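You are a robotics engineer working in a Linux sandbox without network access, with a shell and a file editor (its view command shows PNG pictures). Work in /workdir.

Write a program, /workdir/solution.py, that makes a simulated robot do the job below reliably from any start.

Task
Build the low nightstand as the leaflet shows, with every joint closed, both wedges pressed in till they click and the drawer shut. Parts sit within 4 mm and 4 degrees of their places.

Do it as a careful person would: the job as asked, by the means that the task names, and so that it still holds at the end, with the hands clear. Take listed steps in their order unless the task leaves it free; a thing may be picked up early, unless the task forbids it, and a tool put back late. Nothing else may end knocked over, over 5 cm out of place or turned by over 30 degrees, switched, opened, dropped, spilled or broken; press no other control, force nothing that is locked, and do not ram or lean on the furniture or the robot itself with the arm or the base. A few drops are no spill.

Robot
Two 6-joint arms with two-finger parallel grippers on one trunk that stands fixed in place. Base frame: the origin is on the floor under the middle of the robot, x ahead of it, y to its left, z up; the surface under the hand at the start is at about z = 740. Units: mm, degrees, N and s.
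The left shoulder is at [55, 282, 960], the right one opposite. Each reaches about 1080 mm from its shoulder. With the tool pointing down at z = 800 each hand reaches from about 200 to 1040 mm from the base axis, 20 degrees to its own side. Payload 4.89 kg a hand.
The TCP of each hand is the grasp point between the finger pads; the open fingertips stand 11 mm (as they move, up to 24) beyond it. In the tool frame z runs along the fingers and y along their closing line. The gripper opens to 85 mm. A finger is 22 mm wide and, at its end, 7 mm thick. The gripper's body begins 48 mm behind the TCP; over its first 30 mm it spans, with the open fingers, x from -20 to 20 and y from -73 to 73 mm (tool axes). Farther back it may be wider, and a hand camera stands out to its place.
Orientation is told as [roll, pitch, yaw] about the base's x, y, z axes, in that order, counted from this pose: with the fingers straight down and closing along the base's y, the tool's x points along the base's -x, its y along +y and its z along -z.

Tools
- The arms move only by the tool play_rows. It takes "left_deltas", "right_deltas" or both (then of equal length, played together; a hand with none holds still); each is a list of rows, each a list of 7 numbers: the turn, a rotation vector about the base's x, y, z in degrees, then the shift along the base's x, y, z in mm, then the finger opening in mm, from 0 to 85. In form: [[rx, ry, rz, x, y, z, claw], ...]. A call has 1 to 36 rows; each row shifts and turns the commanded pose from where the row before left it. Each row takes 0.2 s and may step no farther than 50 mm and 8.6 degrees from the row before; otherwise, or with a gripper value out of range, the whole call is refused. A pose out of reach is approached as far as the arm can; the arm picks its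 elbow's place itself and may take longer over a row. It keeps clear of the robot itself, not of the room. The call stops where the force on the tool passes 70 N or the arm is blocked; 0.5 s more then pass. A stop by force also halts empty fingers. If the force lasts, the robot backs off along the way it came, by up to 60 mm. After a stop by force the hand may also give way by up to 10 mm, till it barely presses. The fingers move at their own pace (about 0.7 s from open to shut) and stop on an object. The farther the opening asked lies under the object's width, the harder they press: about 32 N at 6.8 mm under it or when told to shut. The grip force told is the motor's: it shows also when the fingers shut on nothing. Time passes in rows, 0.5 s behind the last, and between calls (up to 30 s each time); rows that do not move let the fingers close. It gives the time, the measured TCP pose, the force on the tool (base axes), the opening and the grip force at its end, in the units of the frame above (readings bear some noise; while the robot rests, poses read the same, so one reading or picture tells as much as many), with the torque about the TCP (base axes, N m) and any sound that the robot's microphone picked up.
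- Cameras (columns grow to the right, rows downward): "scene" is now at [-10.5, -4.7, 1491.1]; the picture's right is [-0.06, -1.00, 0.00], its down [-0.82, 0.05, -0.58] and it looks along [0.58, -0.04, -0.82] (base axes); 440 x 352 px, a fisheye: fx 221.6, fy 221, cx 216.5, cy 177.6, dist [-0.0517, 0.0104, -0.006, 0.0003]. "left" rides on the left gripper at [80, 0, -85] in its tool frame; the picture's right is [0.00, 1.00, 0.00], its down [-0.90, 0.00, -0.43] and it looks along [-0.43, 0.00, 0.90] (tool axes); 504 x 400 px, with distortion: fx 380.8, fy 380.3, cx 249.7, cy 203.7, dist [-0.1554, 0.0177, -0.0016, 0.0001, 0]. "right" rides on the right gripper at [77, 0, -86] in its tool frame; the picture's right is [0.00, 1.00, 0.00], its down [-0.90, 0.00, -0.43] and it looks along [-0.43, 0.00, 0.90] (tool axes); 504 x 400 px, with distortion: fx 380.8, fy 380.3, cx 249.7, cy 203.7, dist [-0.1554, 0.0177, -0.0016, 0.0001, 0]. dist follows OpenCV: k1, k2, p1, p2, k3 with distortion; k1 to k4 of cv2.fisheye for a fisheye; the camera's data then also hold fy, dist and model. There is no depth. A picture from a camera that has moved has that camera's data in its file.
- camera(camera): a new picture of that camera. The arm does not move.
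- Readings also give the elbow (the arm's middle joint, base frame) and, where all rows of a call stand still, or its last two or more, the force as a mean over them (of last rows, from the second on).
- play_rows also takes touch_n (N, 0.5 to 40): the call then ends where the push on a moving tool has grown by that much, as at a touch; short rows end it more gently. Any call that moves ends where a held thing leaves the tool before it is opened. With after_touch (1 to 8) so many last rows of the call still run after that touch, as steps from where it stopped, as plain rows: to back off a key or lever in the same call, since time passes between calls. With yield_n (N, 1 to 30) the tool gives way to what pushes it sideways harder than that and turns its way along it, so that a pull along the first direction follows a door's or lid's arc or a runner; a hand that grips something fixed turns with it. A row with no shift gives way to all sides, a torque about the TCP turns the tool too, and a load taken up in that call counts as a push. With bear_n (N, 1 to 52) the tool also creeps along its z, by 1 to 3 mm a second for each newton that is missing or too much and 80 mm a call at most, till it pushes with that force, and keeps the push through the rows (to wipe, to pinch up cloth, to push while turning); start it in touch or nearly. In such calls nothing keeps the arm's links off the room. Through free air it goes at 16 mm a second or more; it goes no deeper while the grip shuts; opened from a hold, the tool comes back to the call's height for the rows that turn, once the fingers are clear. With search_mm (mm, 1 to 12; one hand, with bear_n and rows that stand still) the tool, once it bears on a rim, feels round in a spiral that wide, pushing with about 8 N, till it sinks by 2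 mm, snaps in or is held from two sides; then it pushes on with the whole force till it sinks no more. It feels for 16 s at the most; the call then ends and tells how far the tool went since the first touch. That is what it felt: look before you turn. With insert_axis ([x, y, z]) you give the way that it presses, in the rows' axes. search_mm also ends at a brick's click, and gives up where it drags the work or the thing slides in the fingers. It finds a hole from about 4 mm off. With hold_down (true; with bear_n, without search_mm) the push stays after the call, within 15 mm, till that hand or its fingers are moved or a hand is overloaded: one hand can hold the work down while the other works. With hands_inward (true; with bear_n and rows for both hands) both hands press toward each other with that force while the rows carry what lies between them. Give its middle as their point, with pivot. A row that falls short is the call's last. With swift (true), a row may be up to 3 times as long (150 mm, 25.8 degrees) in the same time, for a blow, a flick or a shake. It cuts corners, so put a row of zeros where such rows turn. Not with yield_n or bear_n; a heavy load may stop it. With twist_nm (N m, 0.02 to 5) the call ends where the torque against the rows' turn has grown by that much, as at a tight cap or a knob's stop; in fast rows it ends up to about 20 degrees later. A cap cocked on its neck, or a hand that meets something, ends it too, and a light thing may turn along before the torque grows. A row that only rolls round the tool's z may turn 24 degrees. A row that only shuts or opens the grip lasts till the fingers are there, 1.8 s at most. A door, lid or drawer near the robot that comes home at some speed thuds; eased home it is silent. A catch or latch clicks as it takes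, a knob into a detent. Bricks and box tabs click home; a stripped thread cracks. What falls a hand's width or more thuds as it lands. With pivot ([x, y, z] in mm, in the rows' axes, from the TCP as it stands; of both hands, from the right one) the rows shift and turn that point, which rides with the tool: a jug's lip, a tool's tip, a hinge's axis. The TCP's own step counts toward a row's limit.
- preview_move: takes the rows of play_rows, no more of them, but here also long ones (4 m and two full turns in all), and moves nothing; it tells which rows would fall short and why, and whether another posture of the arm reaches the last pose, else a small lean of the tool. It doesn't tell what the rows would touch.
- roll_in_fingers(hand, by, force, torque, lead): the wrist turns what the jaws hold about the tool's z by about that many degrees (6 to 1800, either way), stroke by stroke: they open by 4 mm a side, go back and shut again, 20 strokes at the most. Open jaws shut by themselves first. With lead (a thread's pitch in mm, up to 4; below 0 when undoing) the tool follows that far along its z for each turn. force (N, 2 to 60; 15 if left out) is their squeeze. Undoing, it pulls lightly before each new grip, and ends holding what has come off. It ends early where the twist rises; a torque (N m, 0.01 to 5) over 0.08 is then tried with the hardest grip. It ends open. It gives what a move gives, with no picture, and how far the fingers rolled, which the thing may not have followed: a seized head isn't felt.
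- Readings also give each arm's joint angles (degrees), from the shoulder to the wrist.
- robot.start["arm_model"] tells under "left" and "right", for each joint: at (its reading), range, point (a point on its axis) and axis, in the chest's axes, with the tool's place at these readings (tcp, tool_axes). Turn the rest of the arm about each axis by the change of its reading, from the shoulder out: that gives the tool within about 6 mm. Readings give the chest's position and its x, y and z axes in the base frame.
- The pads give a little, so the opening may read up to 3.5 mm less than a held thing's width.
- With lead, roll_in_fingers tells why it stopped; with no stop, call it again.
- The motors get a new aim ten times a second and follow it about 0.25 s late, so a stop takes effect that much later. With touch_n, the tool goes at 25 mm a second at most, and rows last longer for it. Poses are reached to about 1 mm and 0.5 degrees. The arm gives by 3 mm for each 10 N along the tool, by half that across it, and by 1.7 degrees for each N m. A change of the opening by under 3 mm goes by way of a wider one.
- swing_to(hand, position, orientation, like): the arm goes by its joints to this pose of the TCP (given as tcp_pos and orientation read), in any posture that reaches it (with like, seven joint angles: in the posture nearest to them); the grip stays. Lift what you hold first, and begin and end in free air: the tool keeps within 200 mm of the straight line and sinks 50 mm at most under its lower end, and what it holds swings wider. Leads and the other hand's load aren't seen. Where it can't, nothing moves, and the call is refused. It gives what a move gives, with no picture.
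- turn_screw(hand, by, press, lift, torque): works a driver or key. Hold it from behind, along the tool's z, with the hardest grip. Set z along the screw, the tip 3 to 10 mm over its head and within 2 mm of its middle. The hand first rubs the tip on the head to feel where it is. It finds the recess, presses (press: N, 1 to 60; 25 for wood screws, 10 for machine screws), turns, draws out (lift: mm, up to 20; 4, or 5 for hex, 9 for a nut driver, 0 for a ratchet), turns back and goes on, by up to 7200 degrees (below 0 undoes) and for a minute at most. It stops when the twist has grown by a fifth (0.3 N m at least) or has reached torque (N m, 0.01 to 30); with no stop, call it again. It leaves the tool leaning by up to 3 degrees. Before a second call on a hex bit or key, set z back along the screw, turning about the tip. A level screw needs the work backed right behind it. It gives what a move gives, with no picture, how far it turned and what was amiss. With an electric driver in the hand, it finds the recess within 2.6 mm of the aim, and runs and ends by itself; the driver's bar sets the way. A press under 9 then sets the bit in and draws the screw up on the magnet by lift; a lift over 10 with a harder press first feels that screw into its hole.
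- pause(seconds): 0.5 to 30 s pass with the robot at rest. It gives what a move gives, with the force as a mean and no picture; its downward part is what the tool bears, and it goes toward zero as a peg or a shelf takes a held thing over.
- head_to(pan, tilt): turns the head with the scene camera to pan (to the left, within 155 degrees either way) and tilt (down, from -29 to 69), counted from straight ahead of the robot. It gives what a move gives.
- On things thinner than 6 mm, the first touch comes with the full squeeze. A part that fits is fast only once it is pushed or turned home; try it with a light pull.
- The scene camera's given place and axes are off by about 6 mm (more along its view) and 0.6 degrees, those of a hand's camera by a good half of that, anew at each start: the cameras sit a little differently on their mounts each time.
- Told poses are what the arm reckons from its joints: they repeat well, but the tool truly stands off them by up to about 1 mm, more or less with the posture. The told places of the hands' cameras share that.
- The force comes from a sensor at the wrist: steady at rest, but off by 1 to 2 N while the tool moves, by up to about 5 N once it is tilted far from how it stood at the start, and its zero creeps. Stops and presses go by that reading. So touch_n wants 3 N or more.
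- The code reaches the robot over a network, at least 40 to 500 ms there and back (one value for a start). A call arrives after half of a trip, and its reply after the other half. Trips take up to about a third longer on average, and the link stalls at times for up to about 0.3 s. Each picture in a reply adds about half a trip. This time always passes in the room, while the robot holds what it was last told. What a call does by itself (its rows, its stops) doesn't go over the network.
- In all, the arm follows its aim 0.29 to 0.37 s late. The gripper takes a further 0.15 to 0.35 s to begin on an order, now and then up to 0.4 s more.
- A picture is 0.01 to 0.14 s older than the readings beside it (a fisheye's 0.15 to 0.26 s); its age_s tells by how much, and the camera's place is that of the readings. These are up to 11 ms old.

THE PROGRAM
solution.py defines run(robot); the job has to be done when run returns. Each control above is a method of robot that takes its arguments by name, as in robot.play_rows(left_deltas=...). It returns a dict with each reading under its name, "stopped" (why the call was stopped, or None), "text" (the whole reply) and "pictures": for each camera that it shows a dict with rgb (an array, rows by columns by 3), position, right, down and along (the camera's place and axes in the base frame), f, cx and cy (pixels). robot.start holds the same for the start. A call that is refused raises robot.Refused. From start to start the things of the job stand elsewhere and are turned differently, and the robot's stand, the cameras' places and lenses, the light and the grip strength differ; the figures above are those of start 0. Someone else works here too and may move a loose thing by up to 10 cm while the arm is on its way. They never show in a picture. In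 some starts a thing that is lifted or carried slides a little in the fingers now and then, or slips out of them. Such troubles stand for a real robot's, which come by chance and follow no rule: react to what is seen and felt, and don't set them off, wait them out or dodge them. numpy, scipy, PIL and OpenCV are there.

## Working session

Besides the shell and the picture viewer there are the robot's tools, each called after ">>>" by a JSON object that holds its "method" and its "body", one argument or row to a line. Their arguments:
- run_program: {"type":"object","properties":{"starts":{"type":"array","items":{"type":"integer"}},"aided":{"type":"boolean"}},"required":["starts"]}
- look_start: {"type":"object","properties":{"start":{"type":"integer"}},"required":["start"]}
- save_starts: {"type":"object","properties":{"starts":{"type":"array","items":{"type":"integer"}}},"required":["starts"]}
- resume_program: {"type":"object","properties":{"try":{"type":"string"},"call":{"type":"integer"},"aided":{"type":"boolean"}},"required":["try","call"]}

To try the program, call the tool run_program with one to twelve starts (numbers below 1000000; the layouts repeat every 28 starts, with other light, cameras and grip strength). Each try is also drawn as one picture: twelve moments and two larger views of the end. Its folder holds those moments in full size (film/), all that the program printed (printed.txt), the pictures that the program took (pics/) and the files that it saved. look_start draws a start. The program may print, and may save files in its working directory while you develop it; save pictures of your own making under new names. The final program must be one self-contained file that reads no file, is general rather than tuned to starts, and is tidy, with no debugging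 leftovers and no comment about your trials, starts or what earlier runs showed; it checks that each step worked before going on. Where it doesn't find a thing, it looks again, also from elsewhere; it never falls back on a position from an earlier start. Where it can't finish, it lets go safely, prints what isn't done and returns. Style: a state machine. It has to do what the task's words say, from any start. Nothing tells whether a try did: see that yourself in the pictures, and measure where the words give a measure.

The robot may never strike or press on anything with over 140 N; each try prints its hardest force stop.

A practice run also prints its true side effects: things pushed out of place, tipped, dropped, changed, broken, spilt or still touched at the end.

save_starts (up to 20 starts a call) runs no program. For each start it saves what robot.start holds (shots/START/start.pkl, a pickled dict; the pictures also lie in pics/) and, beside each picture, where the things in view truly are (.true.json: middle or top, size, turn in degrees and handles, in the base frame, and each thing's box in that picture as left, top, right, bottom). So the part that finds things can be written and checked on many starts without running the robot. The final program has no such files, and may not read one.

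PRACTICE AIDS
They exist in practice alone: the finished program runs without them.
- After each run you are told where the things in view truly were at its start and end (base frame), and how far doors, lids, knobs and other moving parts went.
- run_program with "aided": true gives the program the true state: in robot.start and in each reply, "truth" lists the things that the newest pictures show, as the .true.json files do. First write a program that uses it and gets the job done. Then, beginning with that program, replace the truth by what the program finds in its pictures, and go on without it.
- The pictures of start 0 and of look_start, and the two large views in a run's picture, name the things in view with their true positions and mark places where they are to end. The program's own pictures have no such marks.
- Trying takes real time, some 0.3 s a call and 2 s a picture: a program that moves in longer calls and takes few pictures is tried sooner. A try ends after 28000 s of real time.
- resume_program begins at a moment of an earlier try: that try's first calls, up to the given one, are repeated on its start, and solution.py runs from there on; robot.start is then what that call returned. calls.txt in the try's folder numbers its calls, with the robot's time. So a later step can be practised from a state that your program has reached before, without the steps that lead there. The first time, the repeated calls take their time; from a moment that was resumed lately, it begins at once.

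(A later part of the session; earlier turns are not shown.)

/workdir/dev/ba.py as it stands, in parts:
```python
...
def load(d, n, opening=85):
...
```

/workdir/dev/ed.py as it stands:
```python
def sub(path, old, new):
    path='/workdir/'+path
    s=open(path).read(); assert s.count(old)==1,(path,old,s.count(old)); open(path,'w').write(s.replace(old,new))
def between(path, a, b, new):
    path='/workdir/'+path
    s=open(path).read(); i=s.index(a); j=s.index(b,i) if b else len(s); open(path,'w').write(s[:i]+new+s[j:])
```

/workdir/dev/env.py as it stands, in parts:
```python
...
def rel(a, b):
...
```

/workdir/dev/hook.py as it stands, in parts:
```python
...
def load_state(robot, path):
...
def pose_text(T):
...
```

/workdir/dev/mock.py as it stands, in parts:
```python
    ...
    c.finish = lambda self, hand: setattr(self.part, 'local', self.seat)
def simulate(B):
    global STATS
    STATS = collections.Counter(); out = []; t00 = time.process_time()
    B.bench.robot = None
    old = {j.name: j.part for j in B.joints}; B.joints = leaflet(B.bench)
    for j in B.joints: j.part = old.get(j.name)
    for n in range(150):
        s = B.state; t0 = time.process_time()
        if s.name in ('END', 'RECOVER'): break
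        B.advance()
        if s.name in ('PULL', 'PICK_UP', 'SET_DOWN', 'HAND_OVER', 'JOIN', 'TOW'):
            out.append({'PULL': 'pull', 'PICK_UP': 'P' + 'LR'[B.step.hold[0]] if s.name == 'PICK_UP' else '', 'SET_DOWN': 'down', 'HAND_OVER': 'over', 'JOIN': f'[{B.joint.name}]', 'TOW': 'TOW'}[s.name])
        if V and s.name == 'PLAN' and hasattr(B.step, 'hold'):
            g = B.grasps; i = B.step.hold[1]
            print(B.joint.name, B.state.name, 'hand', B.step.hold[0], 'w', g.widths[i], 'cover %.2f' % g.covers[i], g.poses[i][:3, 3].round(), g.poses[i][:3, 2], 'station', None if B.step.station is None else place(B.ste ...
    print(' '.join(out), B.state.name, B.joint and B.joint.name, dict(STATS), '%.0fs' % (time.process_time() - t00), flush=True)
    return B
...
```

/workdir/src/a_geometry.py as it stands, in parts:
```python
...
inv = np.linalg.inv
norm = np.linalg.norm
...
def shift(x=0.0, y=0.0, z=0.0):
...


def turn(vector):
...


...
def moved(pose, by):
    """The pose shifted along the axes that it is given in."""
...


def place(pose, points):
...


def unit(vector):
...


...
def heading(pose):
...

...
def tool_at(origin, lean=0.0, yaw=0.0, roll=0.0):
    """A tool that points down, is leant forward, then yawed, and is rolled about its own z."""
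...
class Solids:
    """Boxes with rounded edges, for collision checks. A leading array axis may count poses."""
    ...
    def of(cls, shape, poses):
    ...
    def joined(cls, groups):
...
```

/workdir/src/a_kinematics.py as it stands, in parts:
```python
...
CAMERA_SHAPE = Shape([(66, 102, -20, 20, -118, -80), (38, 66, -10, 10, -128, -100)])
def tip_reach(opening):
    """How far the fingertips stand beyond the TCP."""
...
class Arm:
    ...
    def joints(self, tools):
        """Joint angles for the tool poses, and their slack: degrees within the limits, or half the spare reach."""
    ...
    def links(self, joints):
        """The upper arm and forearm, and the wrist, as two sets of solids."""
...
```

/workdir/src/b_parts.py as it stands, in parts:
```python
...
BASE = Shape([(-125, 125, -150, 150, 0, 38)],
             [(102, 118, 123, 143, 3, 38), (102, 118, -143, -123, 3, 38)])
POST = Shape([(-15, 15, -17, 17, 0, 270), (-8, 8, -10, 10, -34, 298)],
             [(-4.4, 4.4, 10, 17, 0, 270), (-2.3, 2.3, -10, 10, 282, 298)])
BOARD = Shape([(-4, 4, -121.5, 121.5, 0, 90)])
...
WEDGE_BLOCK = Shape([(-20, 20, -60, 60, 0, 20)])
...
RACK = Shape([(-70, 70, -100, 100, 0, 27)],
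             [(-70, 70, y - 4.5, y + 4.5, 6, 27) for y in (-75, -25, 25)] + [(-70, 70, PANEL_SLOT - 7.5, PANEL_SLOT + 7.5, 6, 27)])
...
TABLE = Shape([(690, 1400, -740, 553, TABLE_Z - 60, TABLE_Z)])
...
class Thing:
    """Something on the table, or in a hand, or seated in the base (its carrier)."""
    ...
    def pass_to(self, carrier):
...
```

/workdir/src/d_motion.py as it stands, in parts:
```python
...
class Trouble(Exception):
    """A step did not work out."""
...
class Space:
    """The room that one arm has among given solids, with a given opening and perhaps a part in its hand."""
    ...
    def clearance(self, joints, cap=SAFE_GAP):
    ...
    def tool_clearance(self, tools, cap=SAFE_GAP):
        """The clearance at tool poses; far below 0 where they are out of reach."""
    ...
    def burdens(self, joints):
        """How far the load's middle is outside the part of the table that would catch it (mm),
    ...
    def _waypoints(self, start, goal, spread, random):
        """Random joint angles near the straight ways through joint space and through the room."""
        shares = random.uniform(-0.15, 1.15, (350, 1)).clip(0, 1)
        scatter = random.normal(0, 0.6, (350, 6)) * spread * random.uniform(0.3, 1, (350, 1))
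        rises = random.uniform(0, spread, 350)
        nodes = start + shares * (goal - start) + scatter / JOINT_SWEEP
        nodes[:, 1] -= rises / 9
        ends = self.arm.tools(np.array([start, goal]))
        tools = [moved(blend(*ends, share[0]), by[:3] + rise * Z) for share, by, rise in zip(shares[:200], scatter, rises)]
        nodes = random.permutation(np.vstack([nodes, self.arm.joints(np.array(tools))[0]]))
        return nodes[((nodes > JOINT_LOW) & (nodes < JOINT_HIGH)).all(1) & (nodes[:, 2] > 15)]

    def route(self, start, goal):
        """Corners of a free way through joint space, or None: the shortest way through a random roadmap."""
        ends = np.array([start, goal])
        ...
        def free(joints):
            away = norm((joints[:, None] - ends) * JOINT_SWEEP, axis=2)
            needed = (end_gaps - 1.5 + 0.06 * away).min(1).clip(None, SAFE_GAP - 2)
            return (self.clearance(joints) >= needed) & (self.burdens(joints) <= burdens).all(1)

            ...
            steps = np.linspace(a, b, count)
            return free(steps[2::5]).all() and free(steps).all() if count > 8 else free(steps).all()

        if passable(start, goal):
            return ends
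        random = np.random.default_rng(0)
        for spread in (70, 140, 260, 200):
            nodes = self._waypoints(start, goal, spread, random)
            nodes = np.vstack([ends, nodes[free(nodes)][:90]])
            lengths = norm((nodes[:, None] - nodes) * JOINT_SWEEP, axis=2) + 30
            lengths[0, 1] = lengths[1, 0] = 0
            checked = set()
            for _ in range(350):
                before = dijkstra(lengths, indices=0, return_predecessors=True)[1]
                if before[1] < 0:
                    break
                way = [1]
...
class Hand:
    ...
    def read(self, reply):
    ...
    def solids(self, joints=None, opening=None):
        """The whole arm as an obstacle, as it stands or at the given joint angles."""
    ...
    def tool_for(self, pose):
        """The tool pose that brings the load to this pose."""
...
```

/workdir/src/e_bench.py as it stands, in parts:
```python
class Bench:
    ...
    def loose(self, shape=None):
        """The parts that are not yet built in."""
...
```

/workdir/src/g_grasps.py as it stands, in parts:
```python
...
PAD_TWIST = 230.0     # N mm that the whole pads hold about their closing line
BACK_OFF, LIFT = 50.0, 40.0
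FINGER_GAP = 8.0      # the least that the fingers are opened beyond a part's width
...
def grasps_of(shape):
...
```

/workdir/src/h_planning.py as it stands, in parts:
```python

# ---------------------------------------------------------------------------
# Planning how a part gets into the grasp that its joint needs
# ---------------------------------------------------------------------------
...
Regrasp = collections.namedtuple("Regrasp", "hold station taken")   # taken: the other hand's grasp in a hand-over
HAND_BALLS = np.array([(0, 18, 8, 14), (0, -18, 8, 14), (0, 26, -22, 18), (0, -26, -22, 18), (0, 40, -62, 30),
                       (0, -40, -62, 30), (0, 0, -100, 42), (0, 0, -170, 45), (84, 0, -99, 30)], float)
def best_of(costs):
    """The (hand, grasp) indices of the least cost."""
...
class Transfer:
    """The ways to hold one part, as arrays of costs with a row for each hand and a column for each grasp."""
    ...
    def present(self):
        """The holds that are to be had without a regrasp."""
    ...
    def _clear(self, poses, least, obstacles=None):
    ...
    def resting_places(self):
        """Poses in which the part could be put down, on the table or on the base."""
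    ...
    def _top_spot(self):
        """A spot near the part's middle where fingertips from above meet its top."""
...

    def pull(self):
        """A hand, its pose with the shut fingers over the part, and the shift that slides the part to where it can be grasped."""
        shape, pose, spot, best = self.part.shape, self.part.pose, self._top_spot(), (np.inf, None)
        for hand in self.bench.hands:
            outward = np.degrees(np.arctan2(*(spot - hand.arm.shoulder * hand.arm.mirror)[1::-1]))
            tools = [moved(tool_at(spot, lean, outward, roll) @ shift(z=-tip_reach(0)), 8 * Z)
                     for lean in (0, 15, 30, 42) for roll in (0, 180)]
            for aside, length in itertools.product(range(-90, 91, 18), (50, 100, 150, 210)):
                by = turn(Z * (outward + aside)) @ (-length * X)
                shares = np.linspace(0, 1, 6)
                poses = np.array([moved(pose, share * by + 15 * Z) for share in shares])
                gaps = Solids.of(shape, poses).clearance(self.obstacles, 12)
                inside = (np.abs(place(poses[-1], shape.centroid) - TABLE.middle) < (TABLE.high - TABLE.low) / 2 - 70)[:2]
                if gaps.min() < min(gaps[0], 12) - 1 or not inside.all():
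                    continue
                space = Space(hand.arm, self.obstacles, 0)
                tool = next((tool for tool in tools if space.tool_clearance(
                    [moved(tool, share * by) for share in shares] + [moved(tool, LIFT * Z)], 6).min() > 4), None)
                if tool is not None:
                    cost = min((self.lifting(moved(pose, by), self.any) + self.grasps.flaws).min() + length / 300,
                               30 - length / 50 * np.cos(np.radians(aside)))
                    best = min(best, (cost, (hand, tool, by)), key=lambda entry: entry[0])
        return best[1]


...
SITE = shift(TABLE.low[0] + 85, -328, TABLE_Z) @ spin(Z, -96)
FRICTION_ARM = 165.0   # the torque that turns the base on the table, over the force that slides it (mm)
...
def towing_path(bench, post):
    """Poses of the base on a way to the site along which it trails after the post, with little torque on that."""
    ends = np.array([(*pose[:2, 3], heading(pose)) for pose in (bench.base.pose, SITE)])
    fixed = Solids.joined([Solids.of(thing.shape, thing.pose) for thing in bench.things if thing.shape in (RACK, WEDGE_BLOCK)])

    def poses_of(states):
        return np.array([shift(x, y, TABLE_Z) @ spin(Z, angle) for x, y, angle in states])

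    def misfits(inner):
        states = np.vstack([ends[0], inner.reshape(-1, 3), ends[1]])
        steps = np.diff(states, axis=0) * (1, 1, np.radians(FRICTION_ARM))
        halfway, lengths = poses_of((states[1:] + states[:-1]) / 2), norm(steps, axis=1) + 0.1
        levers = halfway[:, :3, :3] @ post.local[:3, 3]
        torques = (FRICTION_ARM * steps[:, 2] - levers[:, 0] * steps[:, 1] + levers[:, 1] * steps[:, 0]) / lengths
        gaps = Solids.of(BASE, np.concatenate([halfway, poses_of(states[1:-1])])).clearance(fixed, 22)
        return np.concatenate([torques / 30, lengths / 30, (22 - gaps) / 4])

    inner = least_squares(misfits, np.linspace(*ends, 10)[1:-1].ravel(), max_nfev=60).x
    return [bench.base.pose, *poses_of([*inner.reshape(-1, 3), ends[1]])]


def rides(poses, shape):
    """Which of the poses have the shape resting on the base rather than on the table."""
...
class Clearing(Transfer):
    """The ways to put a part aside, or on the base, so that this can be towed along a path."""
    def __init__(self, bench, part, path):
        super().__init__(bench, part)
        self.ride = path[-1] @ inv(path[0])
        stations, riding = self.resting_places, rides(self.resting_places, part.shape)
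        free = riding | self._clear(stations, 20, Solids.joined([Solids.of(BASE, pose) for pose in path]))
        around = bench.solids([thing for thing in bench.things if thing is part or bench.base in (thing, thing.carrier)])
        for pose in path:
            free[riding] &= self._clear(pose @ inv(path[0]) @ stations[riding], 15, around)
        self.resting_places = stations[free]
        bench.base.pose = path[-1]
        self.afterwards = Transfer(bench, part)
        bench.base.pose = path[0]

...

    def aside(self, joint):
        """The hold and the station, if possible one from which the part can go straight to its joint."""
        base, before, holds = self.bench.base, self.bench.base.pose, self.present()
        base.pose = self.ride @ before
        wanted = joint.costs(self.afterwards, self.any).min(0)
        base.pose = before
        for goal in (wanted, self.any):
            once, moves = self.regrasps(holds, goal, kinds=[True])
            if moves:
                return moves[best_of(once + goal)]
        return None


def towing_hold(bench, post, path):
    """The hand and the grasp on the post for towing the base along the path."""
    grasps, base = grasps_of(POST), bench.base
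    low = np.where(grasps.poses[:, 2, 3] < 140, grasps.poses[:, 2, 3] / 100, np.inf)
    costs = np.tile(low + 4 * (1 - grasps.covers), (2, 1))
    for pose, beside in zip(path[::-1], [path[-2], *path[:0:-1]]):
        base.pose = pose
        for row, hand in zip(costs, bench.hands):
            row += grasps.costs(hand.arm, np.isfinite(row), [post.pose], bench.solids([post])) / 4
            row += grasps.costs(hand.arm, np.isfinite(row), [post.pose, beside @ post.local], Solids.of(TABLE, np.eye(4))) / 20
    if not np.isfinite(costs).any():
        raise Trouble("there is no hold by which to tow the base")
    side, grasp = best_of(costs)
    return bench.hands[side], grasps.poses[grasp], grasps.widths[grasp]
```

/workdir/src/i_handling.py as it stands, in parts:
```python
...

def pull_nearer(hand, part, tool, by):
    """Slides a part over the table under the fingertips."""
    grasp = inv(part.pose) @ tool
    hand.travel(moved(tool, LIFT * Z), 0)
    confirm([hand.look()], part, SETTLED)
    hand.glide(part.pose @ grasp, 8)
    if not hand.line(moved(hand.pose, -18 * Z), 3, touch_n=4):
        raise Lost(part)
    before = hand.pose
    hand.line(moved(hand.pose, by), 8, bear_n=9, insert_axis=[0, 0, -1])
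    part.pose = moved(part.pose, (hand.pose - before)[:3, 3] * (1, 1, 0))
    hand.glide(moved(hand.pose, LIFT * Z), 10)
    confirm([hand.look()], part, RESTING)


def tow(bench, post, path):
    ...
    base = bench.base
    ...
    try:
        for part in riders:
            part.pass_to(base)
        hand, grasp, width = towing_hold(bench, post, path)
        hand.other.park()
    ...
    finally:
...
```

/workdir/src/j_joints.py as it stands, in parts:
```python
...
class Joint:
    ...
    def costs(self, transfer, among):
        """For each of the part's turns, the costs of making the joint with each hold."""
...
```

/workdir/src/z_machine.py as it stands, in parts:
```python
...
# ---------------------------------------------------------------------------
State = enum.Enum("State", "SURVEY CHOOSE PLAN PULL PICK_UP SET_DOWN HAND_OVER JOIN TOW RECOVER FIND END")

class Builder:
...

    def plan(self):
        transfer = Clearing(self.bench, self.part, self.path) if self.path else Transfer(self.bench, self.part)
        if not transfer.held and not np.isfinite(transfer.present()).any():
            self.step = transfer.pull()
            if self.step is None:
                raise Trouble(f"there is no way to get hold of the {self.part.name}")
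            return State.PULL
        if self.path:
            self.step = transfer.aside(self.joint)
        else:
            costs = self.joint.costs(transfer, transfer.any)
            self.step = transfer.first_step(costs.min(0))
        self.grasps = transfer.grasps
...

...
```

```bash
cd /workdir; python - <<'E'
exec(open('dev/ed.py').read())
sub('src/h_planning.py', '''    fixed = Solids.joined([Solids.of(thing.shape, thing.pose) for thing in bench.things if thing.shape in (RACK, WEDGE_BLOCK)])
''', '''    fixed = Solids.joined([Solids.of(thing.shape, thing.pose) for thing in bench.things if thing.shape in (RACK, WEDGE_BLOCK)])
''')
sub('src/h_planning.py', '''        gaps = Solids.of(BASE, np.concatenate([halfway, poses_of(states[1:-1])])).clearance(fixed, 22)
        return np.concatenate([torques / 30, lengths / 30, (22 - gaps) / 4])
''', '''        poses = np.concatenate([halfway, poses_of(states[1:-1])])
        gaps = Solids.of(BASE, poses).clearance(fixed, 22)
        swings = (place(SITE, BASE.corners)[:, 1].min() - (poses[:, 1, :3] @ BASE.corners.T).min(1) - poses[:, 1, 3]).clip(0)
        return np.concatenate([torques / 30, lengths / 30, (22 - gaps) / 4, swings / SW])
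''')
E
cat > /tmp/t.py <<'E'
exec(open('/workdir/dev/env.py').read())
for SW in (1000, 40, 20, 10, 5):
  for n in (0,8):
    B = load_state(None, f'/workdir/dev/lay/state_{n:04d}_CHOOSE.pkl'); b = B.bench
    post = Thing('post', POST, B.joints[0].seat); post.carrier = b.base
    path = towing_path(b, post)
    st = np.array([(*p[:2,3], heading(p)) for p in path])
    steps = np.diff(st, axis=0) * (1,1,np.radians(FRICTION_ARM)); hw = (st[1:]+st[:-1])/2
    lev = np.array([turn(Z*a) @ post.local[:3,3] for a in hw[:,2]]); L = norm(steps,axis=1)
    tq = (FRICTION_ARM*steps[:,2] - lev[:,0]*steps[:,1] + lev[:,1]*steps[:,0])/L*5.5e-3
    fixed = Solids.joined([Solids.of(t.shape, t.pose) for t in b.things if t.shape in (RACK, WEDGE_BLOCK)])
    print(SW, st.round().astype(int).tolist(), 'ymin', min(place(p, BASE.corners)[:,1].min() for p in path).round()); print('   torque', tq, 'gap', Solids.of(BASE, np.array(path)).clearance(fixed, 50).round())
  res = []
  for n in range(13):
    B = load_state(None, f'/workdir/dev/lay/state_{n:04d}_CHOOSE.pkl'); b = B.bench
    post = Thing('post', POST, B.joints[0].seat); post.carrier = b.base
    sw = Solids.of(BASE, np.array(towing_path(b, post)))
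    res.append([int(sw.clearance(Solids.of(t.shape, t.pose), 99).min()) for t in b.things[2:4]])
  print('   arms gaps', res)
E
python /tmp/t.py
```

```text
1000 [[954, -115, 4], [959, -158, -5], [957, -201, -14], [948, -244, -24], [931, -283, -33], [907, -317, -44], [875, -341, -55], [838, -353, -68], [802, -348, -82], [775, -328, -96]] ymin -529.0
   torque [-0.03 -0.04 -0.05 -0.06 -0.07 -0.08 -0.09 -0.1  -0.11] gap [34. 50. 50. 50. 50. 50. 50. 50. 50. 27.]
1000 [[917, -120, 4], [929, -165, -4], [934, -211, -12], [931, -256, -20], [918, -298, -30], [896, -333, -41], [864, -358, -53], [828, -366, -67], [795, -355, -81], [775, -328, -96]] ymin -548.0
   torque [-0.04 -0.05 -0.06 -0.07 -0.08 -0.1  -0.11 -0.12 -0.12] gap [18. 36. 46. 50. 50. 50. 50. 50. 50. 28.]
   arms gaps [[-30, -18], [-33, 6], [-34, 51], [-33, -3], [-33, 9], [-33, 32], [-33, 57], [-27, 0], [-34, -18], [-33, 25], [-33, 36], [-33, 20], [-33, 13]]
40 [[954, -115, 4], [969, -155, -2], [975, -196, -10], [970, -234, -19], [952, -266, -30], [924, -285, -43], [891, -300, -56], [853, -317, -70], [811, -333, -82], [775, -328, -96]] ymin -487.0
   torque [-0.06 -0.07 -0.08 -0.1  -0.11 -0.13 -0.15 -0.17 -0.18] gap [34. 50. 50. 50. 50. 50. 48. 40. 41. 27.]
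40 [[917, -120, 4], [943, -157, 1], [959, -197, -5], [962, -237, -13], [950, -271, -24], [923, -289, -37], [889, -302, -52], [851, -320, -67], [808, -337, -82], [775, -328, -96]] ymin -493.0
   torque [-0.07 -0.08 -0.1  -0.12 -0.13 -0.16 -0.18 -0.21 -0.21] gap [18. 47. 50. 50. 50. 50. 50. 45. 46. 28.]
   arms gaps [[-17, -10], [-26, 14], [-16, 43], [-28, 17], [-32, 6], [-30, 23], [-29, 50], [-12, 10], [-21, -10], [-23, 9], [-25, 22], [-15, 0], [-22, 9]]
20 [[954, -115, 4], [973, -155, -2], [982, -196, -9], [977, -236, -19], [957, -266, -31], [927, -278, -44], [894, -288, -58], [857, -306, -71], [815, -327, -82], [775, -328, -96]] ymin -473.0
   torque [-0.07 -0.08 -0.1  -0.11 -0.12 -0.14 -0.16 -0.19 -0.21] gap [34. 50. 50. 50. 50. 50. 38. 30. 36. 27.]
20 [[917, -120, 4], [948, -155, 2], [969, -194, -3], [974, -236, -11], [959, -269, -24], [930, -278, -38], [896, -285, -53], [859, -302, -68], [816, -326, -81], [775, -328, -96]] ymin -475.0
   torque [-0.08 -0.1  -0.12 -0.14 -0.15 -0.17 -0.19 -0.23 -0.25] gap [18. 49. 50. 50. 50. 50. 44. 32. 37. 28.]
   arms gaps [[-11, -10], [-22, 15], [-16, 31], [-20, 20], [-30, 0], [-26, 26], [-28, 54], [-10, 12], [-13, -10], [-19, 22], [-18, 15], [-8, 4], [-21, 10]]
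10 [[954, -115, 4], [975, -155, -1], [984, -197, -9], [979, -236, -19], [958, -265, -31], [928, -274, -45], [895, -284, -58], [858, -302, -71], [816, -325, -82], [775, -328, -96]] ymin -469.0
   torque [-0.07 -0.09 -0.1  -0.12 -0.13 -0.14 -0.16 -0.19 -0.22] gap [34. 50. 50. 50. 50. 50. 35. 26. 33. 27.]
10 [[917, -120, 4], [949, -154, 3], [971, -194, -2], [978, -236, -11], [962, -268, -24], [931, -274, -38], [898, -279, -53], [862, -297, -68], [819, -322, -81], [775, -328, -96]] ymin -469.0
   torque [-0.09 -0.11 -0.13 -0.15 -0.16 -0.17 -0.19 -0.23 -0.27] gap [18. 50. 50. 50. 50. 50. 40. 28. 34. 28.]
   arms gaps [[-6, -10], [-22, 14], [-11, 30], [-20, 19], [-30, 0], [-26, 26], [-28, 47], [-9, 12], [-11, -10], [-19, 22], [-18, 14], [-3, 4], [-18, 9]]
5 [[954, -115, 4], [975, -155, -1], [984, -197, -9], [979, -237, -19], [959, -266, -31], [928, -274, -45], [895, -282, -59], [859, -301, -71], [817, -324, -82], [775, -328, -96]] ymin -468.0
   torque [-0.08 -0.09 -0.11 -0.12 -0.13 -0.14 -0.16 -0.19 -0.22] gap [34. 50. 50. 50. 50. 50. 34. 26. 32. 27.]
5 [[917, -120, 4], [950, -154, 3], [973, -194, -2], [979, -237, -11], [962, -269, -24], [930, -273, -39], [898, -278, -54], [862, -295, -68], [819, -321, -81], [775, -328, -96]] ymin -468.0
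   torque [-0.09 -0.11 -0.13 -0.15 -0.16 -0.16 -0.19 -0.23 -0.27] gap [18. 50. 50. 50. 50. 50. 39. 27. 32. 28.]
   arms gaps [[-5, -10], [-22, 15], [-9, 30], [-20, 19], [-30, 0], [-26, 25], [-28, 47], [-8, 13], [-10, -10], [-18, 21], [-18, 14], [-1, 1], [-17, 9]]
```

```bash
cd /workdir; python - <<'E'
exec(open('dev/ed.py').read())
sub('src/h_planning.py', "swings / SW]", "swings / 40]")
between('src/h_planning.py', "    def pull(self):", "# ---------------------------------------------------------------------------\n# Planning how the base is towed", '''    def slides(self):
        """Level shifts of the part that meet nothing and keep it on the table."""
        shape, pose = self.part.shape, self.part.pose
        for angle, length in itertools.product(range(0, 360, 15), (30, 50, 75, 105, 150, 210)):
            by = turn(Z * angle) @ (length * X)
            poses = np.array([moved(pose, share * by + 15 * Z) for share in np.linspace(0, 1, 6)])
            gaps = Solids.of(shape, poses).clearance(self.obstacles, 12)
            inside = np.abs(place(poses[-1], shape.centroid) - TABLE.middle) < (TABLE.high - TABLE.low) / 2 - 65
            if gaps.min() > gaps[0] - 1 and inside[:2].all():
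                yield by

    def slide_cost(self, by):
        """The cost of lifting the part after it is slid; if that cannot be done, the nearer the better."""
        lifting = (self.lifting(moved(self.part.pose, by), self.any) + self.grasps.flaws).min()
        return min(lifting + norm(by) / 300, 30 + by[0] / 50 if by[0] < 0 else np.inf)

    def slide(self):
        """A hand, its pose with the shut fingers over the part, and the best shift by which it can slide the part."""
        spot, choices = self._top_spot(), [(self.slide_cost(by), by) for by in self.slides()]
        for cost, by in sorted(choices, key=lambda choice: choice[0]):
            for lean, hand in itertools.product((0, 15, 30, 42), self.bench.hands) if np.isfinite(cost) else ():
                outward = np.degrees(np.arctan2(*(spot - hand.arm.shoulder * hand.arm.mirror)[1::-1]))
                space = Space(hand.arm, self.obstacles, 0)
                for yaw, roll in itertools.product((0, 30, -30), (0, 180)):
                    tool = moved(tool_at(spot, lean, outward + yaw, roll) @ shift(z=-tip_reach(0)), 8 * Z)
                    tools = [moved(tool, share * by) for share in np.linspace(0, 1, 6)]
                    if space.tool_clearance(tools + [moved(tools[end], LIFT * Z) for end in (0, -1)], 6).min() > 4:
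                        return Slide(hand, tool, by)
        return None


''')
sub('src/h_planning.py', "HAND_BALLS =", 'Slide = collections.namedtuple("Slide", "hand tool by")\nHAND_BALLS =')
sub('src/h_planning.py', '''        stations, riding = self.resting_places, rides(self.resting_places, part.shape)
        free = riding | self._clear(stations, 20, Solids.joined([Solids.of(BASE, pose) for pose in path]))
''', '''        self.swept = Solids.joined([Solids.of(BASE, pose) for pose in path])
        stations = self.resting_places[norm(self.resting_places[:, :2, 3] - part.pose[:2, 3], axis=1) < 450]
        riding = rides(stations, part.shape)
        free = riding | self._clear(stations, 20, self.swept)
''')
sub('src/h_planning.py', '''    def aside(self, joint):''', '''    def slide_cost(self, by):
        pose = moved(self.part.pose, by)
        if not self._clear(pose[None], 18, self.swept)[0]:
            return np.inf
        return min((self.afterwards.lifting(pose, self.any) + self.grasps.flaws).min(), 5) / 3 + norm(by) / 100

    def aside(self, joint):''')
between('src/z_machine.py', "    def plan(self):", "        if self.path:\n            self.step = transfer.aside", '''    def plan(self):
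        transfer = Clearing(self.bench, self.part, self.path) if self.path else Transfer(self.bench, self.part)
        if self.path and not transfer.held and self.part.shape is not POST:
            self.step = transfer.slide()
            if self.step:
                return State.SLIDE
        if not transfer.held and not np.isfinite(transfer.present()).any():
            self.step = Transfer(self.bench, self.part).slide()
            if self.step is None:
                raise Trouble(f"there is no way to get hold of the {self.part.name}")
            return State.SLIDE
''')
sub('src/z_machine.py', "PLAN PULL PICK_UP", "PLAN SLIDE PICK_UP")
sub('src/z_machine.py', "def pull(self):", "def slide(self):")
sub('src/z_machine.py', "pull_nearer(hand", "slide(hand")
sub('src/i_handling.py', "def pull_nearer(", "def slide(")
s=open('dev/mock.py').read().replace("'PULL'","'SLIDE'").replace("'pull'","'slide' + str(B.step.by[:2].round().tolist()) if s.name == 'SLIDE' else ''"); open('dev/mock.py','w').write(s)
E
V=1 python dev/mock.py 0
```

```text
0: right post PICK_UP hand 1 w 34.0 cover 0.46 [-20.   0. 133.] [1. 0. 0.] station [ 911. -188.  793.] 2.3s
right post SET_DOWN hand 1 w 34.0 cover 0.46 [-20.  -0. 133.] [ 1. -0.  0.] station [ 911. -188.  793.] 1.5s
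right post PICK_UP hand 1 w 34.0 cover 0.58 [-16.   0. 119.] [ 0.71  0.   -0.71] station None 0.2s
right post JOIN hand 1 w 34.0 cover 0.58 [-16.   0. 119.] [ 0.71  0.   -0.71] station None 0.0s
left post PICK_UP hand 1 w 34.0 cover 0.53 [-18.   0. 140.] [ 0.87  0.   -0.5 ] station [ 928. -195.  793.] 2.1s
left post SET_DOWN hand 1 w 34.0 cover 0.53 [-18.  -0. 140.] [ 0.87 -0.   -0.5 ] station [ 926. -197.  793.] 1.9s
TOW: there is no hold by which to tow the base
PR down PR [right post] slide[-25.0, -43.0] PR down slide[-25.0, -43.0] TOW RECOVER left post {'rows': 534, 'looks': 17, 'carry': 33.6} 22s
```

```bash
cd /workdir; cat > /tmp/t.py <<'E'
exec(open('/workdir/dev/env.py').read())
B = load_state(None, '/tmp/mock0_state_0000_CHOOSE.pkl'); b = B.bench
post = B.joints[0].part; path = B.path; b.base.pose = path[0]
rider = b.loose(POST)[0]; print(rel(b.base.pose, rider.pose), inv(b.base.pose)[:3,:3] @ rider.pose[:3,2])
rider.pass_to(b.base)
g = grasps_of(POST); h = b.right
for without in ([post], [post, rider]):
  tot = np.zeros(len(g.poses))
  for pose in path:
    b.base.pose = pose
    c = g.costs(h.arm, np.ones(len(g.poses), bool), [post.pose], b.solids(without)); tot += c
    print(np.isfinite(c).sum(), np.isfinite(tot).sum(), np.isfinite(tot[g.poses[:,2,3] < 140]).sum(), end=' | ')
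  print()
  for i in np.argsort(tot)[:8]: print(tot[i].round(1), g.poses[i][:3,3].round(), g.poses[i][:3,2], g.poses[i][:3,0], g.covers[i].round(2))
E
python /tmp/t.py
```

```text
[-24.54  53.38  53.01  72.01  67.49 -72.01] [-0.06 -1.   -0.  ]
126 126 45 | 121 121 45 | 117 115 44 | 158 103 37 | 311 99 33 | 450 95 33 | 359 30 12 | 474 0 0 | 684 0 0 | 698 0 0 | 
inf [  0. -22.  61.] [0. 1. 0.] [0. 0. 1.] 0.46
inf [  0. -22.  73.] [0. 1. 0.] [0. 0. 1.] 0.46
inf [  0. -22.  85.] [0. 1. 0.] [0. 0. 1.] 0.46
inf [  0. -22.  97.] [0. 1. 0.] [0. 0. 1.] 0.46
inf [  0. -22. 109.] [0. 1. 0.] [0. 0. 1.] 0.46
inf [  0. -22. 121.] [0. 1. 0.] [0. 0. 1.] 0.46
inf [  0. -22. 133.] [0. 1. 0.] [0. 0. 1.] 0.46
inf [  0. -22. 145.] [0. 1. 0.] [0. 0. 1.] 0.46
146 146 60 | 146 146 60 | 148 146 60 | 201 146 60 | 360 145 59 | 508 125 59 | 383 41 23 | 474 0 0 | 684 0 0 | 698 0 0 | 
inf [  0. -22.  61.] [0. 1. 0.] [0. 0. 1.] 0.46
inf [  0. -22.  73.] [0. 1. 0.] [0. 0. 1.] 0.46
inf [  0. -22.  85.] [0. 1. 0.] [0. 0. 1.] 0.46
inf [  0. -22.  97.] [0. 1. 0.] [0. 0. 1.] 0.46
inf [  0. -22. 109.] [0. 1. 0.] [0. 0. 1.] 0.46
inf [  0. -22. 121.] [0. 1. 0.] [0. 0. 1.] 0.46
inf [  0. -22. 133.] [0. 1. 0.] [0. 0. 1.] 0.46
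inf [  0. -22. 145.] [0. 1. 0.] [0. 0. 1.] 0.46
```

```bash
cd /workdir; python - <<'E'
exec(open('dev/ed.py').read())
between('src/h_planning.py', "def towing_hold(", None, '''def towing_hold(bench, post, path):
    """The hand and the grasp on the post for towing the base, and the leg of the path for which they serve well."""
    grasps, base = grasps_of(POST), bench.base
    low = np.where(grasps.poses[:, 2, 3] < 140, grasps.poses[:, 2, 3] / 100, np.inf)
    own, worst, choices = low + 4 * (1 - grasps.covers), np.zeros((2, len(low))), []
    for count, (pose, before) in enumerate(zip(path, [path[1], *path]), 1):
        base.pose = pose
        for row, hand in zip(worst, bench.hands):
            row[:] = np.maximum(row, grasps.costs(hand.arm, np.isfinite(row + own), [post.pose], bench.solids([post])))
            row += 0 * grasps.costs(hand.arm, np.isfinite(row), [post.pose, before @ post.local], Solids.of(TABLE, np.eye(4)))
        if count > 1 and np.isfinite(worst).any():
            choices.append(((worst + own).min() - 0.5 * count - 2 * (count == len(path)), count, *best_of(worst + own)))
    base.pose = path[0]
    if not choices:
        raise Trouble("there is no hold by which to tow the base")
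    _, count, side, grasp = min(choices)
    return bench.hands[side], grasps.poses[grasp], grasps.widths[grasp], path[:count]
''')
sub('src/h_planning.py', "            row += 0 * grasps.costs(hand.arm, np.isfinite(row), [post.pose, before @ post.local], Solids.of(TABLE, np.eye(4)))\n",
 "            row[np.isinf(grasps.costs(hand.arm, np.isfinite(row), [post.pose, before @ post.local], table))] = np.inf\n")
sub('src/h_planning.py', "    grasps, base = grasps_of(POST), bench.base\n", "    grasps, base, table = grasps_of(POST), bench.base, Solids.of(TABLE, np.eye(4))\n")
sub('src/i_handling.py', "hand, grasp, width = towing_hold(bench, post, path)", "hand, grasp, width, path = towing_hold(bench, post, path)")
E
cat >> dev/mock.py <<'E'
E
python - <<'E'
exec(open('/workdir/dev/ed.py').read())
sub('dev/mock.py', "def simulate(B):", '''_th = towing_hold
def towing_hold(b, p, path):
    r = _th(b, p, path)
    if V: print('   tow', r[0].side, r[1][:3, 3].round(), r[1][:3, 2], r[1][:3, 0], r[2], len(r[3]), pose_text(r[3][-1]))
    return r
def simulate(B):''')
E
V=1 python dev/mock.py 0
```

```text
0: right post PICK_UP hand 1 w 34.0 cover 0.46 [-20.   0. 133.] [1. 0. 0.] station [ 911. -188.  793.] 2.4s
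right post SET_DOWN hand 1 w 34.0 cover 0.46 [-20.  -0. 133.] [ 1. -0.  0.] station [ 911. -188.  793.] 1.6s
right post PICK_UP hand 1 w 34.0 cover 0.58 [-16.   0. 119.] [ 0.71  0.   -0.71] station None 0.2s
right post JOIN hand 1 w 34.0 cover 0.58 [-16.   0. 119.] [ 0.71  0.   -0.71] station None 0.0s
left post PICK_UP hand 1 w 34.0 cover 0.53 [-18.   0. 140.] [ 0.87  0.   -0.5 ] station [ 928. -195.  793.] 2.2s
left post SET_DOWN hand 1 w 34.0 cover 0.53 [-18.  -0. 140.] [ 0.87 -0.   -0.5 ] station [ 926. -197.  793.] 2.0s
   tow right [-10.   0.  71.] [ 0.71  0.   -0.71] [-0.71  0.   -0.71] 34.0 7 [890.9, -300.0, 740.0] rot [0.0, 0.0, -56.36]
   tow right [ 0. -6. 68.] [ 0.    0.87 -0.5 ] [-0.   -0.5  -0.87] 30.0 10 [775.0, -328.0, 740.0] rot [-0.0, -0.0, -96.0]
left post PICK_UP hand 1 w 34.0 cover 0.53 [-18.   0. 116.] [ 0.87  0.   -0.5 ] station None 0.4s
left post JOIN hand 1 w 34.0 cover 0.53 [-18.  -0. 116.] [ 0.87 -0.   -0.5 ] station None 0.1s
lowest back board PICK_UP hand 0 w 8.0 cover 1.00 [ 0. 87. 76.] [-0.   -0.97 -0.26] station [810.  52. 908.] 5.8s
lowest back board HAND_OVER hand 0 w 8.0 cover 1.00 [ 0. 87. 76.] [ 0.   -0.97 -0.26] station [807. 133. 923.] 1.3s
HAND_OVER: the left hand has no free way
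PR down PR [right post] slide[-25.0, -43.0] PR down slide[-25.0, -43.0] TOW TOW PR [left post] PL over RECOVER lowest back board {'rows': 1116, 'looks': 32, 'carry': 53.2} 49s
```

```bash
cd /workdir; cat > /tmp/t.py <<'E'
exec(open('/workdir/dev/env.py').read())
B = load_state(None, '/tmp/mock0_state_0000_CHOOSE.pkl'); b = B.bench
h = b.left; P = B.step.station; print(P.round(2)); tgt = h.tool_for(P)
sp = h.space(); q0 = h.arm.joints(h.pose[None]); q1 = h.arm.joints(tgt[None]); print(q0, q1)
q = np.linspace(q0[0][0], q1[0][0], 12); print(sp.clearance(q), sp.burdens(q).T)
print(h.pose.round(2), tgt.round(2))
t0=time.time(); print(sp.route(q[0], q[-1]), time.time()-t0)
E
python /tmp/t.py
```

```text
[[  0.28  -0.83  -0.48 828.24]
 [  0.42   0.56  -0.72 164.88]
 [  0.87   0.     0.5  900.11]
 [  0.     0.     0.     1.  ]]Traceback (most recent call last):
  File "/tmp/t.py", line 3, in <module>
    h = b.left; P = B.step.station; print(P.round(2)); tgt = h.tool_for(P)
                                                             ~~~~~~~~~~^^^
  File "/workdir/src/d_motion.py", line 232, in tool_for
    return pose @ inv(self.load.local)
                      ^^^^^^^^^^^^^^^
AttributeError: 'NoneType' object has no attribute 'local'
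```

```bash
cd /workdir; cat > /tmp/t.py <<'E'
exec(open('/workdir/dev/env.py').read())
B = load_state(None, '/tmp/mock0_state_0000_CHOOSE.pkl'); b = B.bench
h = b.left; tgt = h.home
sp = h.space(); q0 = h.arm.joints(h.pose[None]); q1 = h.arm.joints(tgt[None]); print(q0, q1)
q = np.linspace(q0[0][0], q1[0][0], 12); print(sp.clearance(q))
print(h.pose.round(2), b.right.pose.round(2))
for t in b.things + b.furniture: print(t.name, Space(h.arm, Solids.of(t.shape, t.pose), h.width).clearance(q, 40).round())
print(Space(h.arm, b.right.solids(), h.width).clearance(q, 40).round())
t0=time.time(); print(sp.route(q[0], q[-1]), time.time()-t0)
E
python /tmp/t.py
```

```text
(array([[  3.63,  45.1 , 122.6 , 249.92,  73.03, -63.13]]), array([15.08])) (array([[-12.46,  -9.64, 100.66,  91.02,  90.  , -12.46]]), array([30.36]))
[13.   -8.43  0.3   6.85 16.56 22.   22.   22.   22.   22.   22.   22.  ]
[[  0.25   0.28   0.93 673.26]
 [  0.84   0.42  -0.35 176.04]
 [ -0.48   0.87  -0.13 944.54]
 [  0.     0.     0.     1.  ]] [[  0.68  -0.28   0.68 816.15]
 [ -0.72  -0.42   0.55 110.78]
 [  0.13  -0.87  -0.48 929.94]
 [  0.     0.     0.     1.  ]]
base [40. 40. 40. 40. 40. 40. 40. 40. 40. 40. 40. 40.]
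wedge block [40. 40. 40. 40. 40. 40. 40. 40. 40. 40. 40. 40.]
left side arm [40. 40. 40. 40. 40. 40. 40. 40. 40. 40. 40. 40.]
right side arm [40. 40. 40. 40. 40. 40. 40. 40. 40. 40. 40. 40.]
post [40. 40. 40. 40. 40. 40. 40. 40. 40. 40. 40. 40.]
post [40. 40. 40. 40. 40. 40. 40. 40. 40. 40. 40. 40.]
top panel [40. 40. 24.  7. 17. 32. 40. 40. 40. 40. 40. 40.]
drawer [40. 40. 40. 40. 40. 40. 40. 40. 40. 40. 40. 40.]
back board [40. 40. 40. 40. 40. 40. 40. 40. 40. 40. 40. 40.]
back board [40. 40. 40. 40. 40. 40. 40. 40. 40. 40. 40. 40.]
back board [13. -8.  0. 24. 40. 40. 40. 40. 40. 40. 40. 40.]
wedge [40. 40. 40. 40. 40. 40. 40. 40. 40. 40. 40. 40.]
wedge [40. 40. 40. 40. 40. 40. 40. 40. 40. 40. 40. 40.]
rack [40. 40. 40. 40. 40. 40. 40. 40. 40. 40. 40. 40.]
table [40. 40. 40. 40. 40. 40. 40. 40. 40. 40. 40. 40.]
backdrop [40. 40. 40. 40. 40. 40. 40. 40. 40. 40. 40. 40.]
[40. 40. 40. 40. 40. 40. 40. 40. 40. 40. 40. 40.]
None 6.082494258880615
```

```bash
cd /workdir; python - <<'E'
exec(open('dev/ed.py').read())
sub('src/d_motion.py', '''        nodes = random.permutation(np.vstack([nodes, self.arm.joints(np.array(tools))[0]]))
''', '''        nodes = random.permutation(np.vstack([nodes, self.arm.joints(np.array(tools))[0]]))
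        retreats = [moved(end, length * unit(way + random.normal(0, spread / 400, 3))) for end in ends
                    for way in (Z, -X, -end[:3, 2], Z - end[:3, 2] - X, Y, -Y) for length in (45, 130)]
        nodes = np.vstack([self.arm.joints(np.array(retreats))[0], nodes])
''')
sub('src/d_motion.py', '''"""Random joint angles near the straight ways through joint space and through the room."""''',
 '''"""Joint angles a straight step away from the ends, and near the direct ways through joint space and the room."""''')
sub('src/d_motion.py', "nodes[free(nodes)][:90]", "nodes[free(nodes)][:100]")
E
V=1 python dev/mock.py 0
```

```text
0: right post PICK_UP hand 1 w 34.0 cover 0.46 [-20.   0. 133.] [1. 0. 0.] station [ 911. -188.  793.] 3.4s
right post SET_DOWN hand 1 w 34.0 cover 0.46 [-20.  -0. 133.] [ 1. -0.  0.] station [ 911. -188.  793.] 2.0s
right post PICK_UP hand 1 w 34.0 cover 0.58 [-16.   0. 119.] [ 0.71  0.   -0.71] station None 0.2s
right post JOIN hand 1 w 34.0 cover 0.58 [-16.   0. 119.] [ 0.71  0.   -0.71] station None 0.0s
left post PICK_UP hand 1 w 34.0 cover 0.53 [-18.   0. 140.] [ 0.87  0.   -0.5 ] station [ 928. -195.  793.] 2.4s
left post SET_DOWN hand 1 w 34.0 cover 0.53 [-18.  -0. 140.] [ 0.87 -0.   -0.5 ] station [ 926. -197.  793.] 2.2s
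   tow right [-10.   0.  71.] [ 0.71  0.   -0.71] [-0.71  0.   -0.71] 34.0 7 [890.9, -300.0, 740.0] rot [0.0, 0.0, -56.36]
   tow right [ 0. -6. 68.] [ 0.    0.87 -0.5 ] [-0.   -0.5  -0.87] 30.0 10 [775.0, -328.0, 740.0] rot [-0.0, -0.0, -96.0]
left post PICK_UP hand 1 w 34.0 cover 0.53 [-18.   0. 116.] [ 0.87  0.   -0.5 ] station None 0.4s
left post JOIN hand 1 w 34.0 cover 0.53 [-18.  -0. 116.] [ 0.87 -0.   -0.5 ] station None 0.0s
lowest back board PICK_UP hand 0 w 8.0 cover 1.00 [ 0. 87. 76.] [-0.   -0.97 -0.26] station [810.  52. 908.] 6.1s
lowest back board HAND_OVER hand 0 w 8.0 cover 1.00 [ 0. 87. 76.] [ 0.   -0.97 -0.26] station [807. 133. 923.] 1.2s
HAND_OVER: the left hand has no free way
PR down PR [right post] slide[-25.0, -43.0] PR down slide[-25.0, -43.0] TOW TOW PR [left post] PL over RECOVER lowest back board {'rows': 1123, 'looks': 32, 'carry': 54.60000000000001} 50s
```

```bash
cd /workdir; cat > /tmp/t.py <<'E'
exec(open('/workdir/dev/env.py').read())
B = load_state(None, '/tmp/mock0_state_0000_CHOOSE.pkl'); b = B.bench
h = b.left; sp = h.space(); end = h.pose
for way in (Z, -X, -end[:3, 2], Z - end[:3, 2] - X, Y, -Y):
    tools = np.array([moved(end, l * unit(way)) for l in (0, 5, 10, 20, 45, 90, 130)])
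    print(unit(way), sp.tool_clearance(tools, 40), h.arm.joints(tools)[1])
print(h.width, b.right.load.pose.round(2), b.right.load.middle)
q = h.arm.joints(end[None])[0]
L = Solids.of(BOARD, b.right.load.pose)
print(Solids.of(sp.hand, end).clearance(L, 50), Solids.of(CAMERA_SHAPE, end).clearance(L, 50), [s.clearance(L, 50) for s in h.arm.links(q)])
E
python /tmp/t.py
```

```text
[0. 0. 1.] [13.    8.67  4.34 -4.32  6.45 40.   40.  ] [15.08 15.69 16.32 17.6  20.95 25.99 26.43]
[-1. -0. -0.] [ 13.    11.61  10.22  10.46  31.65  40.   -99.  ] [15.08 14.47 13.87 12.64  9.52  3.54 -2.3 ]
[-0.93  0.35  0.13] [ 13.    13.    13.    14.04  36.56  40.   -99.  ] [15.08 14.52 13.96 12.83  9.95  4.41 -1.15]
[-0.85  0.16  0.5 ] [13.   11.7  10.4   9.88 30.85 40.   40.  ] [15.08 14.84 14.61 14.16 13.15 11.8   7.91]
[0. 1. 0.] [13.   10.92  8.85  4.69 13.64 39.79 40.  ] [15.08 14.86 14.65 14.25 13.4  12.43 12.25]
[-0. -1. -0.] [13.   10.92  8.85  4.69 14.73 -6.18 -7.99] [15.08 15.3  15.53 16.02 17.34 20.08 22.84]
34.0 [[  0.28  -0.83  -0.48 828.24]
 [  0.42   0.56  -0.72 164.88]
 [  0.87   0.     0.5  900.11]
 [  0.     0.     0.     1.  ]] [806.55 132.5  922.61]
[13.] [50.] [array([50.]), array([50.])]
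```

```bash
cd /workdir; python - <<'E'
exec(open('dev/ed.py').read())
sub('src/g_grasps.py', "BACK_OFF, LIFT = 50.0, 40.0", "BACK_OFF, LIFT = 66.0, 40.0")
sub('src/d_motion.py', "needed = (end_gaps - 1.5 + 0.06 * away).min(1)", "needed = (end_gaps - 1.5 + 0.06 * np.maximum(away - 30, 0)).min(1)")
E
V=1 python dev/mock.py 0
```

```text
0: right post PICK_UP hand 1 w 34.0 cover 0.46 [-20.   0. 133.] [1. 0. 0.] station [ 911. -188.  793.] 3.1s
right post SET_DOWN hand 1 w 34.0 cover 0.46 [-20.  -0. 133.] [ 1. -0.  0.] station [ 911. -188.  793.] 1.8s
right post PICK_UP hand 1 w 34.0 cover 0.58 [-16.   0. 119.] [ 0.71  0.   -0.71] station None 0.2s
right post JOIN hand 1 w 34.0 cover 0.58 [-16.   0. 119.] [ 0.71  0.   -0.71] station None 0.0s
left post PICK_UP hand 1 w 34.0 cover 0.53 [-18.   0. 140.] [ 0.87  0.   -0.5 ] station [ 928. -195.  793.] 2.3s
left post SET_DOWN hand 1 w 34.0 cover 0.53 [-18.  -0. 140.] [ 0.87 -0.   -0.5 ] station [ 926. -197.  793.] 1.9s
   tow right [-10.   0.  71.] [ 0.71  0.   -0.71] [-0.71  0.   -0.71] 34.0 7 [890.9, -300.0, 740.0] rot [0.0, 0.0, -56.36]
   tow right [  0. -11.  71.] [ 0.    0.71 -0.71] [-0.   -0.71 -0.71] 30.0 10 [775.0, -328.0, 740.0] rot [-0.0, -0.0, -96.0]
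left post PICK_UP hand 1 w 34.0 cover 0.53 [-18.   0. 116.] [ 0.87  0.   -0.5 ] station None 0.3s
left post JOIN hand 1 w 34.0 cover 0.53 [-18.  -0. 116.] [ 0.87 -0.   -0.5 ] station None 0.0s
lowest back board PICK_UP hand 0 w 8.0 cover 1.00 [ 0. 87. 76.] [-0.   -0.97 -0.26] station [807. 133. 923.] 5.7s
lowest back board HAND_OVER hand 0 w 8.0 cover 1.00 [ 0. 87. 76.] [ 0.   -0.97 -0.26] station [807. 133. 923.] 1.3s
lowest back board JOIN hand 1 w 8.0 cover 1.00 [ -0. -20.  60.] [-0.   -0.26 -0.97] station None 0.3s
middle back board PICK_UP hand 0 w 8.0 cover 1.00 [ 0. 87. 76.] [-0.   -0.97 -0.26] station [813. 131. 983.] 4.6s
middle back board HAND_OVER hand 0 w 8.0 cover 1.00 [ 0. 87. 76.] [ 0.   -0.97 -0.26] station [ 823.  141. 1059.] 1.7s
middle back board JOIN hand 1 w 8.0 cover 1.00 [ 0. -0. 51.] [ 0. -0. -1.] station None 0.5s
top back board PICK_UP hand 1 w 8.0 cover 1.00 [ 0. 40. 69.] [-0.   -0.26 -0.97] station None 0.9s
top back board JOIN hand 1 w 8.0 cover 1.00 [ 0. 40. 69.] [ 0.   -0.26 -0.97] station None 0.6s
left side arm PICK_UP hand 1 w 38.0 cover 0.38 [-113.  -24.    9.] [0. 1. 0.] station [ 740. -638.  756.] 3.0s
left side arm SET_DOWN hand 1 w 38.0 cover 0.38 [-113.  -24.    9.] [0. 1. 0.] station [ 740. -638.  756.] 2.1s
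left side arm PICK_UP hand 1 w 38.0 cover 0.35 [-119.  -25.    9.] [0.5  0.87 0.  ] station None 0.2s
left side arm JOIN hand 1 w 38.0 cover 0.35 [-119.  -25.    9.] [0.5  0.87 0.  ] station None 0.1s
right side arm PICK_UP hand 1 w 38.0 cover 0.32 [-121.   27.    9.] [-0.26 -0.97 -0.  ] station [ 886. -617.  796.] 3.0s
right side arm SET_DOWN hand 1 w 38.0 cover 0.32 [-121.   27.    9.] [-0.26 -0.97 -0.  ] station [ 886. -617.  796.] 2.8s
right side arm PICK_UP hand 1 w 26.0 cover 0.69 [-113.   -4.   26.] [-0. -0. -1.] station None 0.2s
right side arm JOIN hand 1 w 26.0 cover 0.69 [-113.   -4.   26.] [-0. -0. -1.] station None 0.1s
left wedge PICK_UP hand 1 w 6.0 cover 0.29 [ 0. 11. 42.] [-0.   -0.71 -0.71] station None 1.0s
left wedge JOIN hand 1 w 6.0 cover 0.29 [ 0. 11. 42.] [ 0.   -0.71 -0.71] station None 0.2s
right wedge PICK_UP hand 1 w 19.0 cover 0.13 [-10.   0.  39.] [ 0.71  0.   -0.71] station None 1.7s
right wedge JOIN hand 1 w 19.0 cover 0.13 [-10.   0.  39.] [ 0.71  0.   -0.71] station None 1.1s
top panel PICK_UP hand 0 w 14.0 cover 1.00 [-95. -19.   7.] [0.97 0.26 0.  ] station None 1.5s
top panel JOIN hand 0 w 14.0 cover 1.00 [-95. -19.   7.] [ 0.97  0.26 -0.  ] station None 0.4s
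drawer PICK_UP hand 0 w 18.0 cover 0.94 [-9.  1. 89.] [ 0.    0.5  -0.87] station None 0.9s
drawer JOIN hand 0 w 18.0 cover 0.94 [-9.  1. 89.] [-0.    0.5  -0.87] station None 0.0s
PR down PR [right post] slide[-25.0, -43.0] PR down slide[-25.0, -43.0] TOW TOW PR [left post] PL over [lowest back board] PL over [middle back board] slide[-105.0, 0.0] PR [top back board] PR down PR [left side arm] PR down PR [right side arm] PR [left wedge] PR [right wedge] PL [top panel] PL [drawer] END drawer {'rows': 3217, 'looks': 86, 'carry': 201.5999999999999} 106s
```

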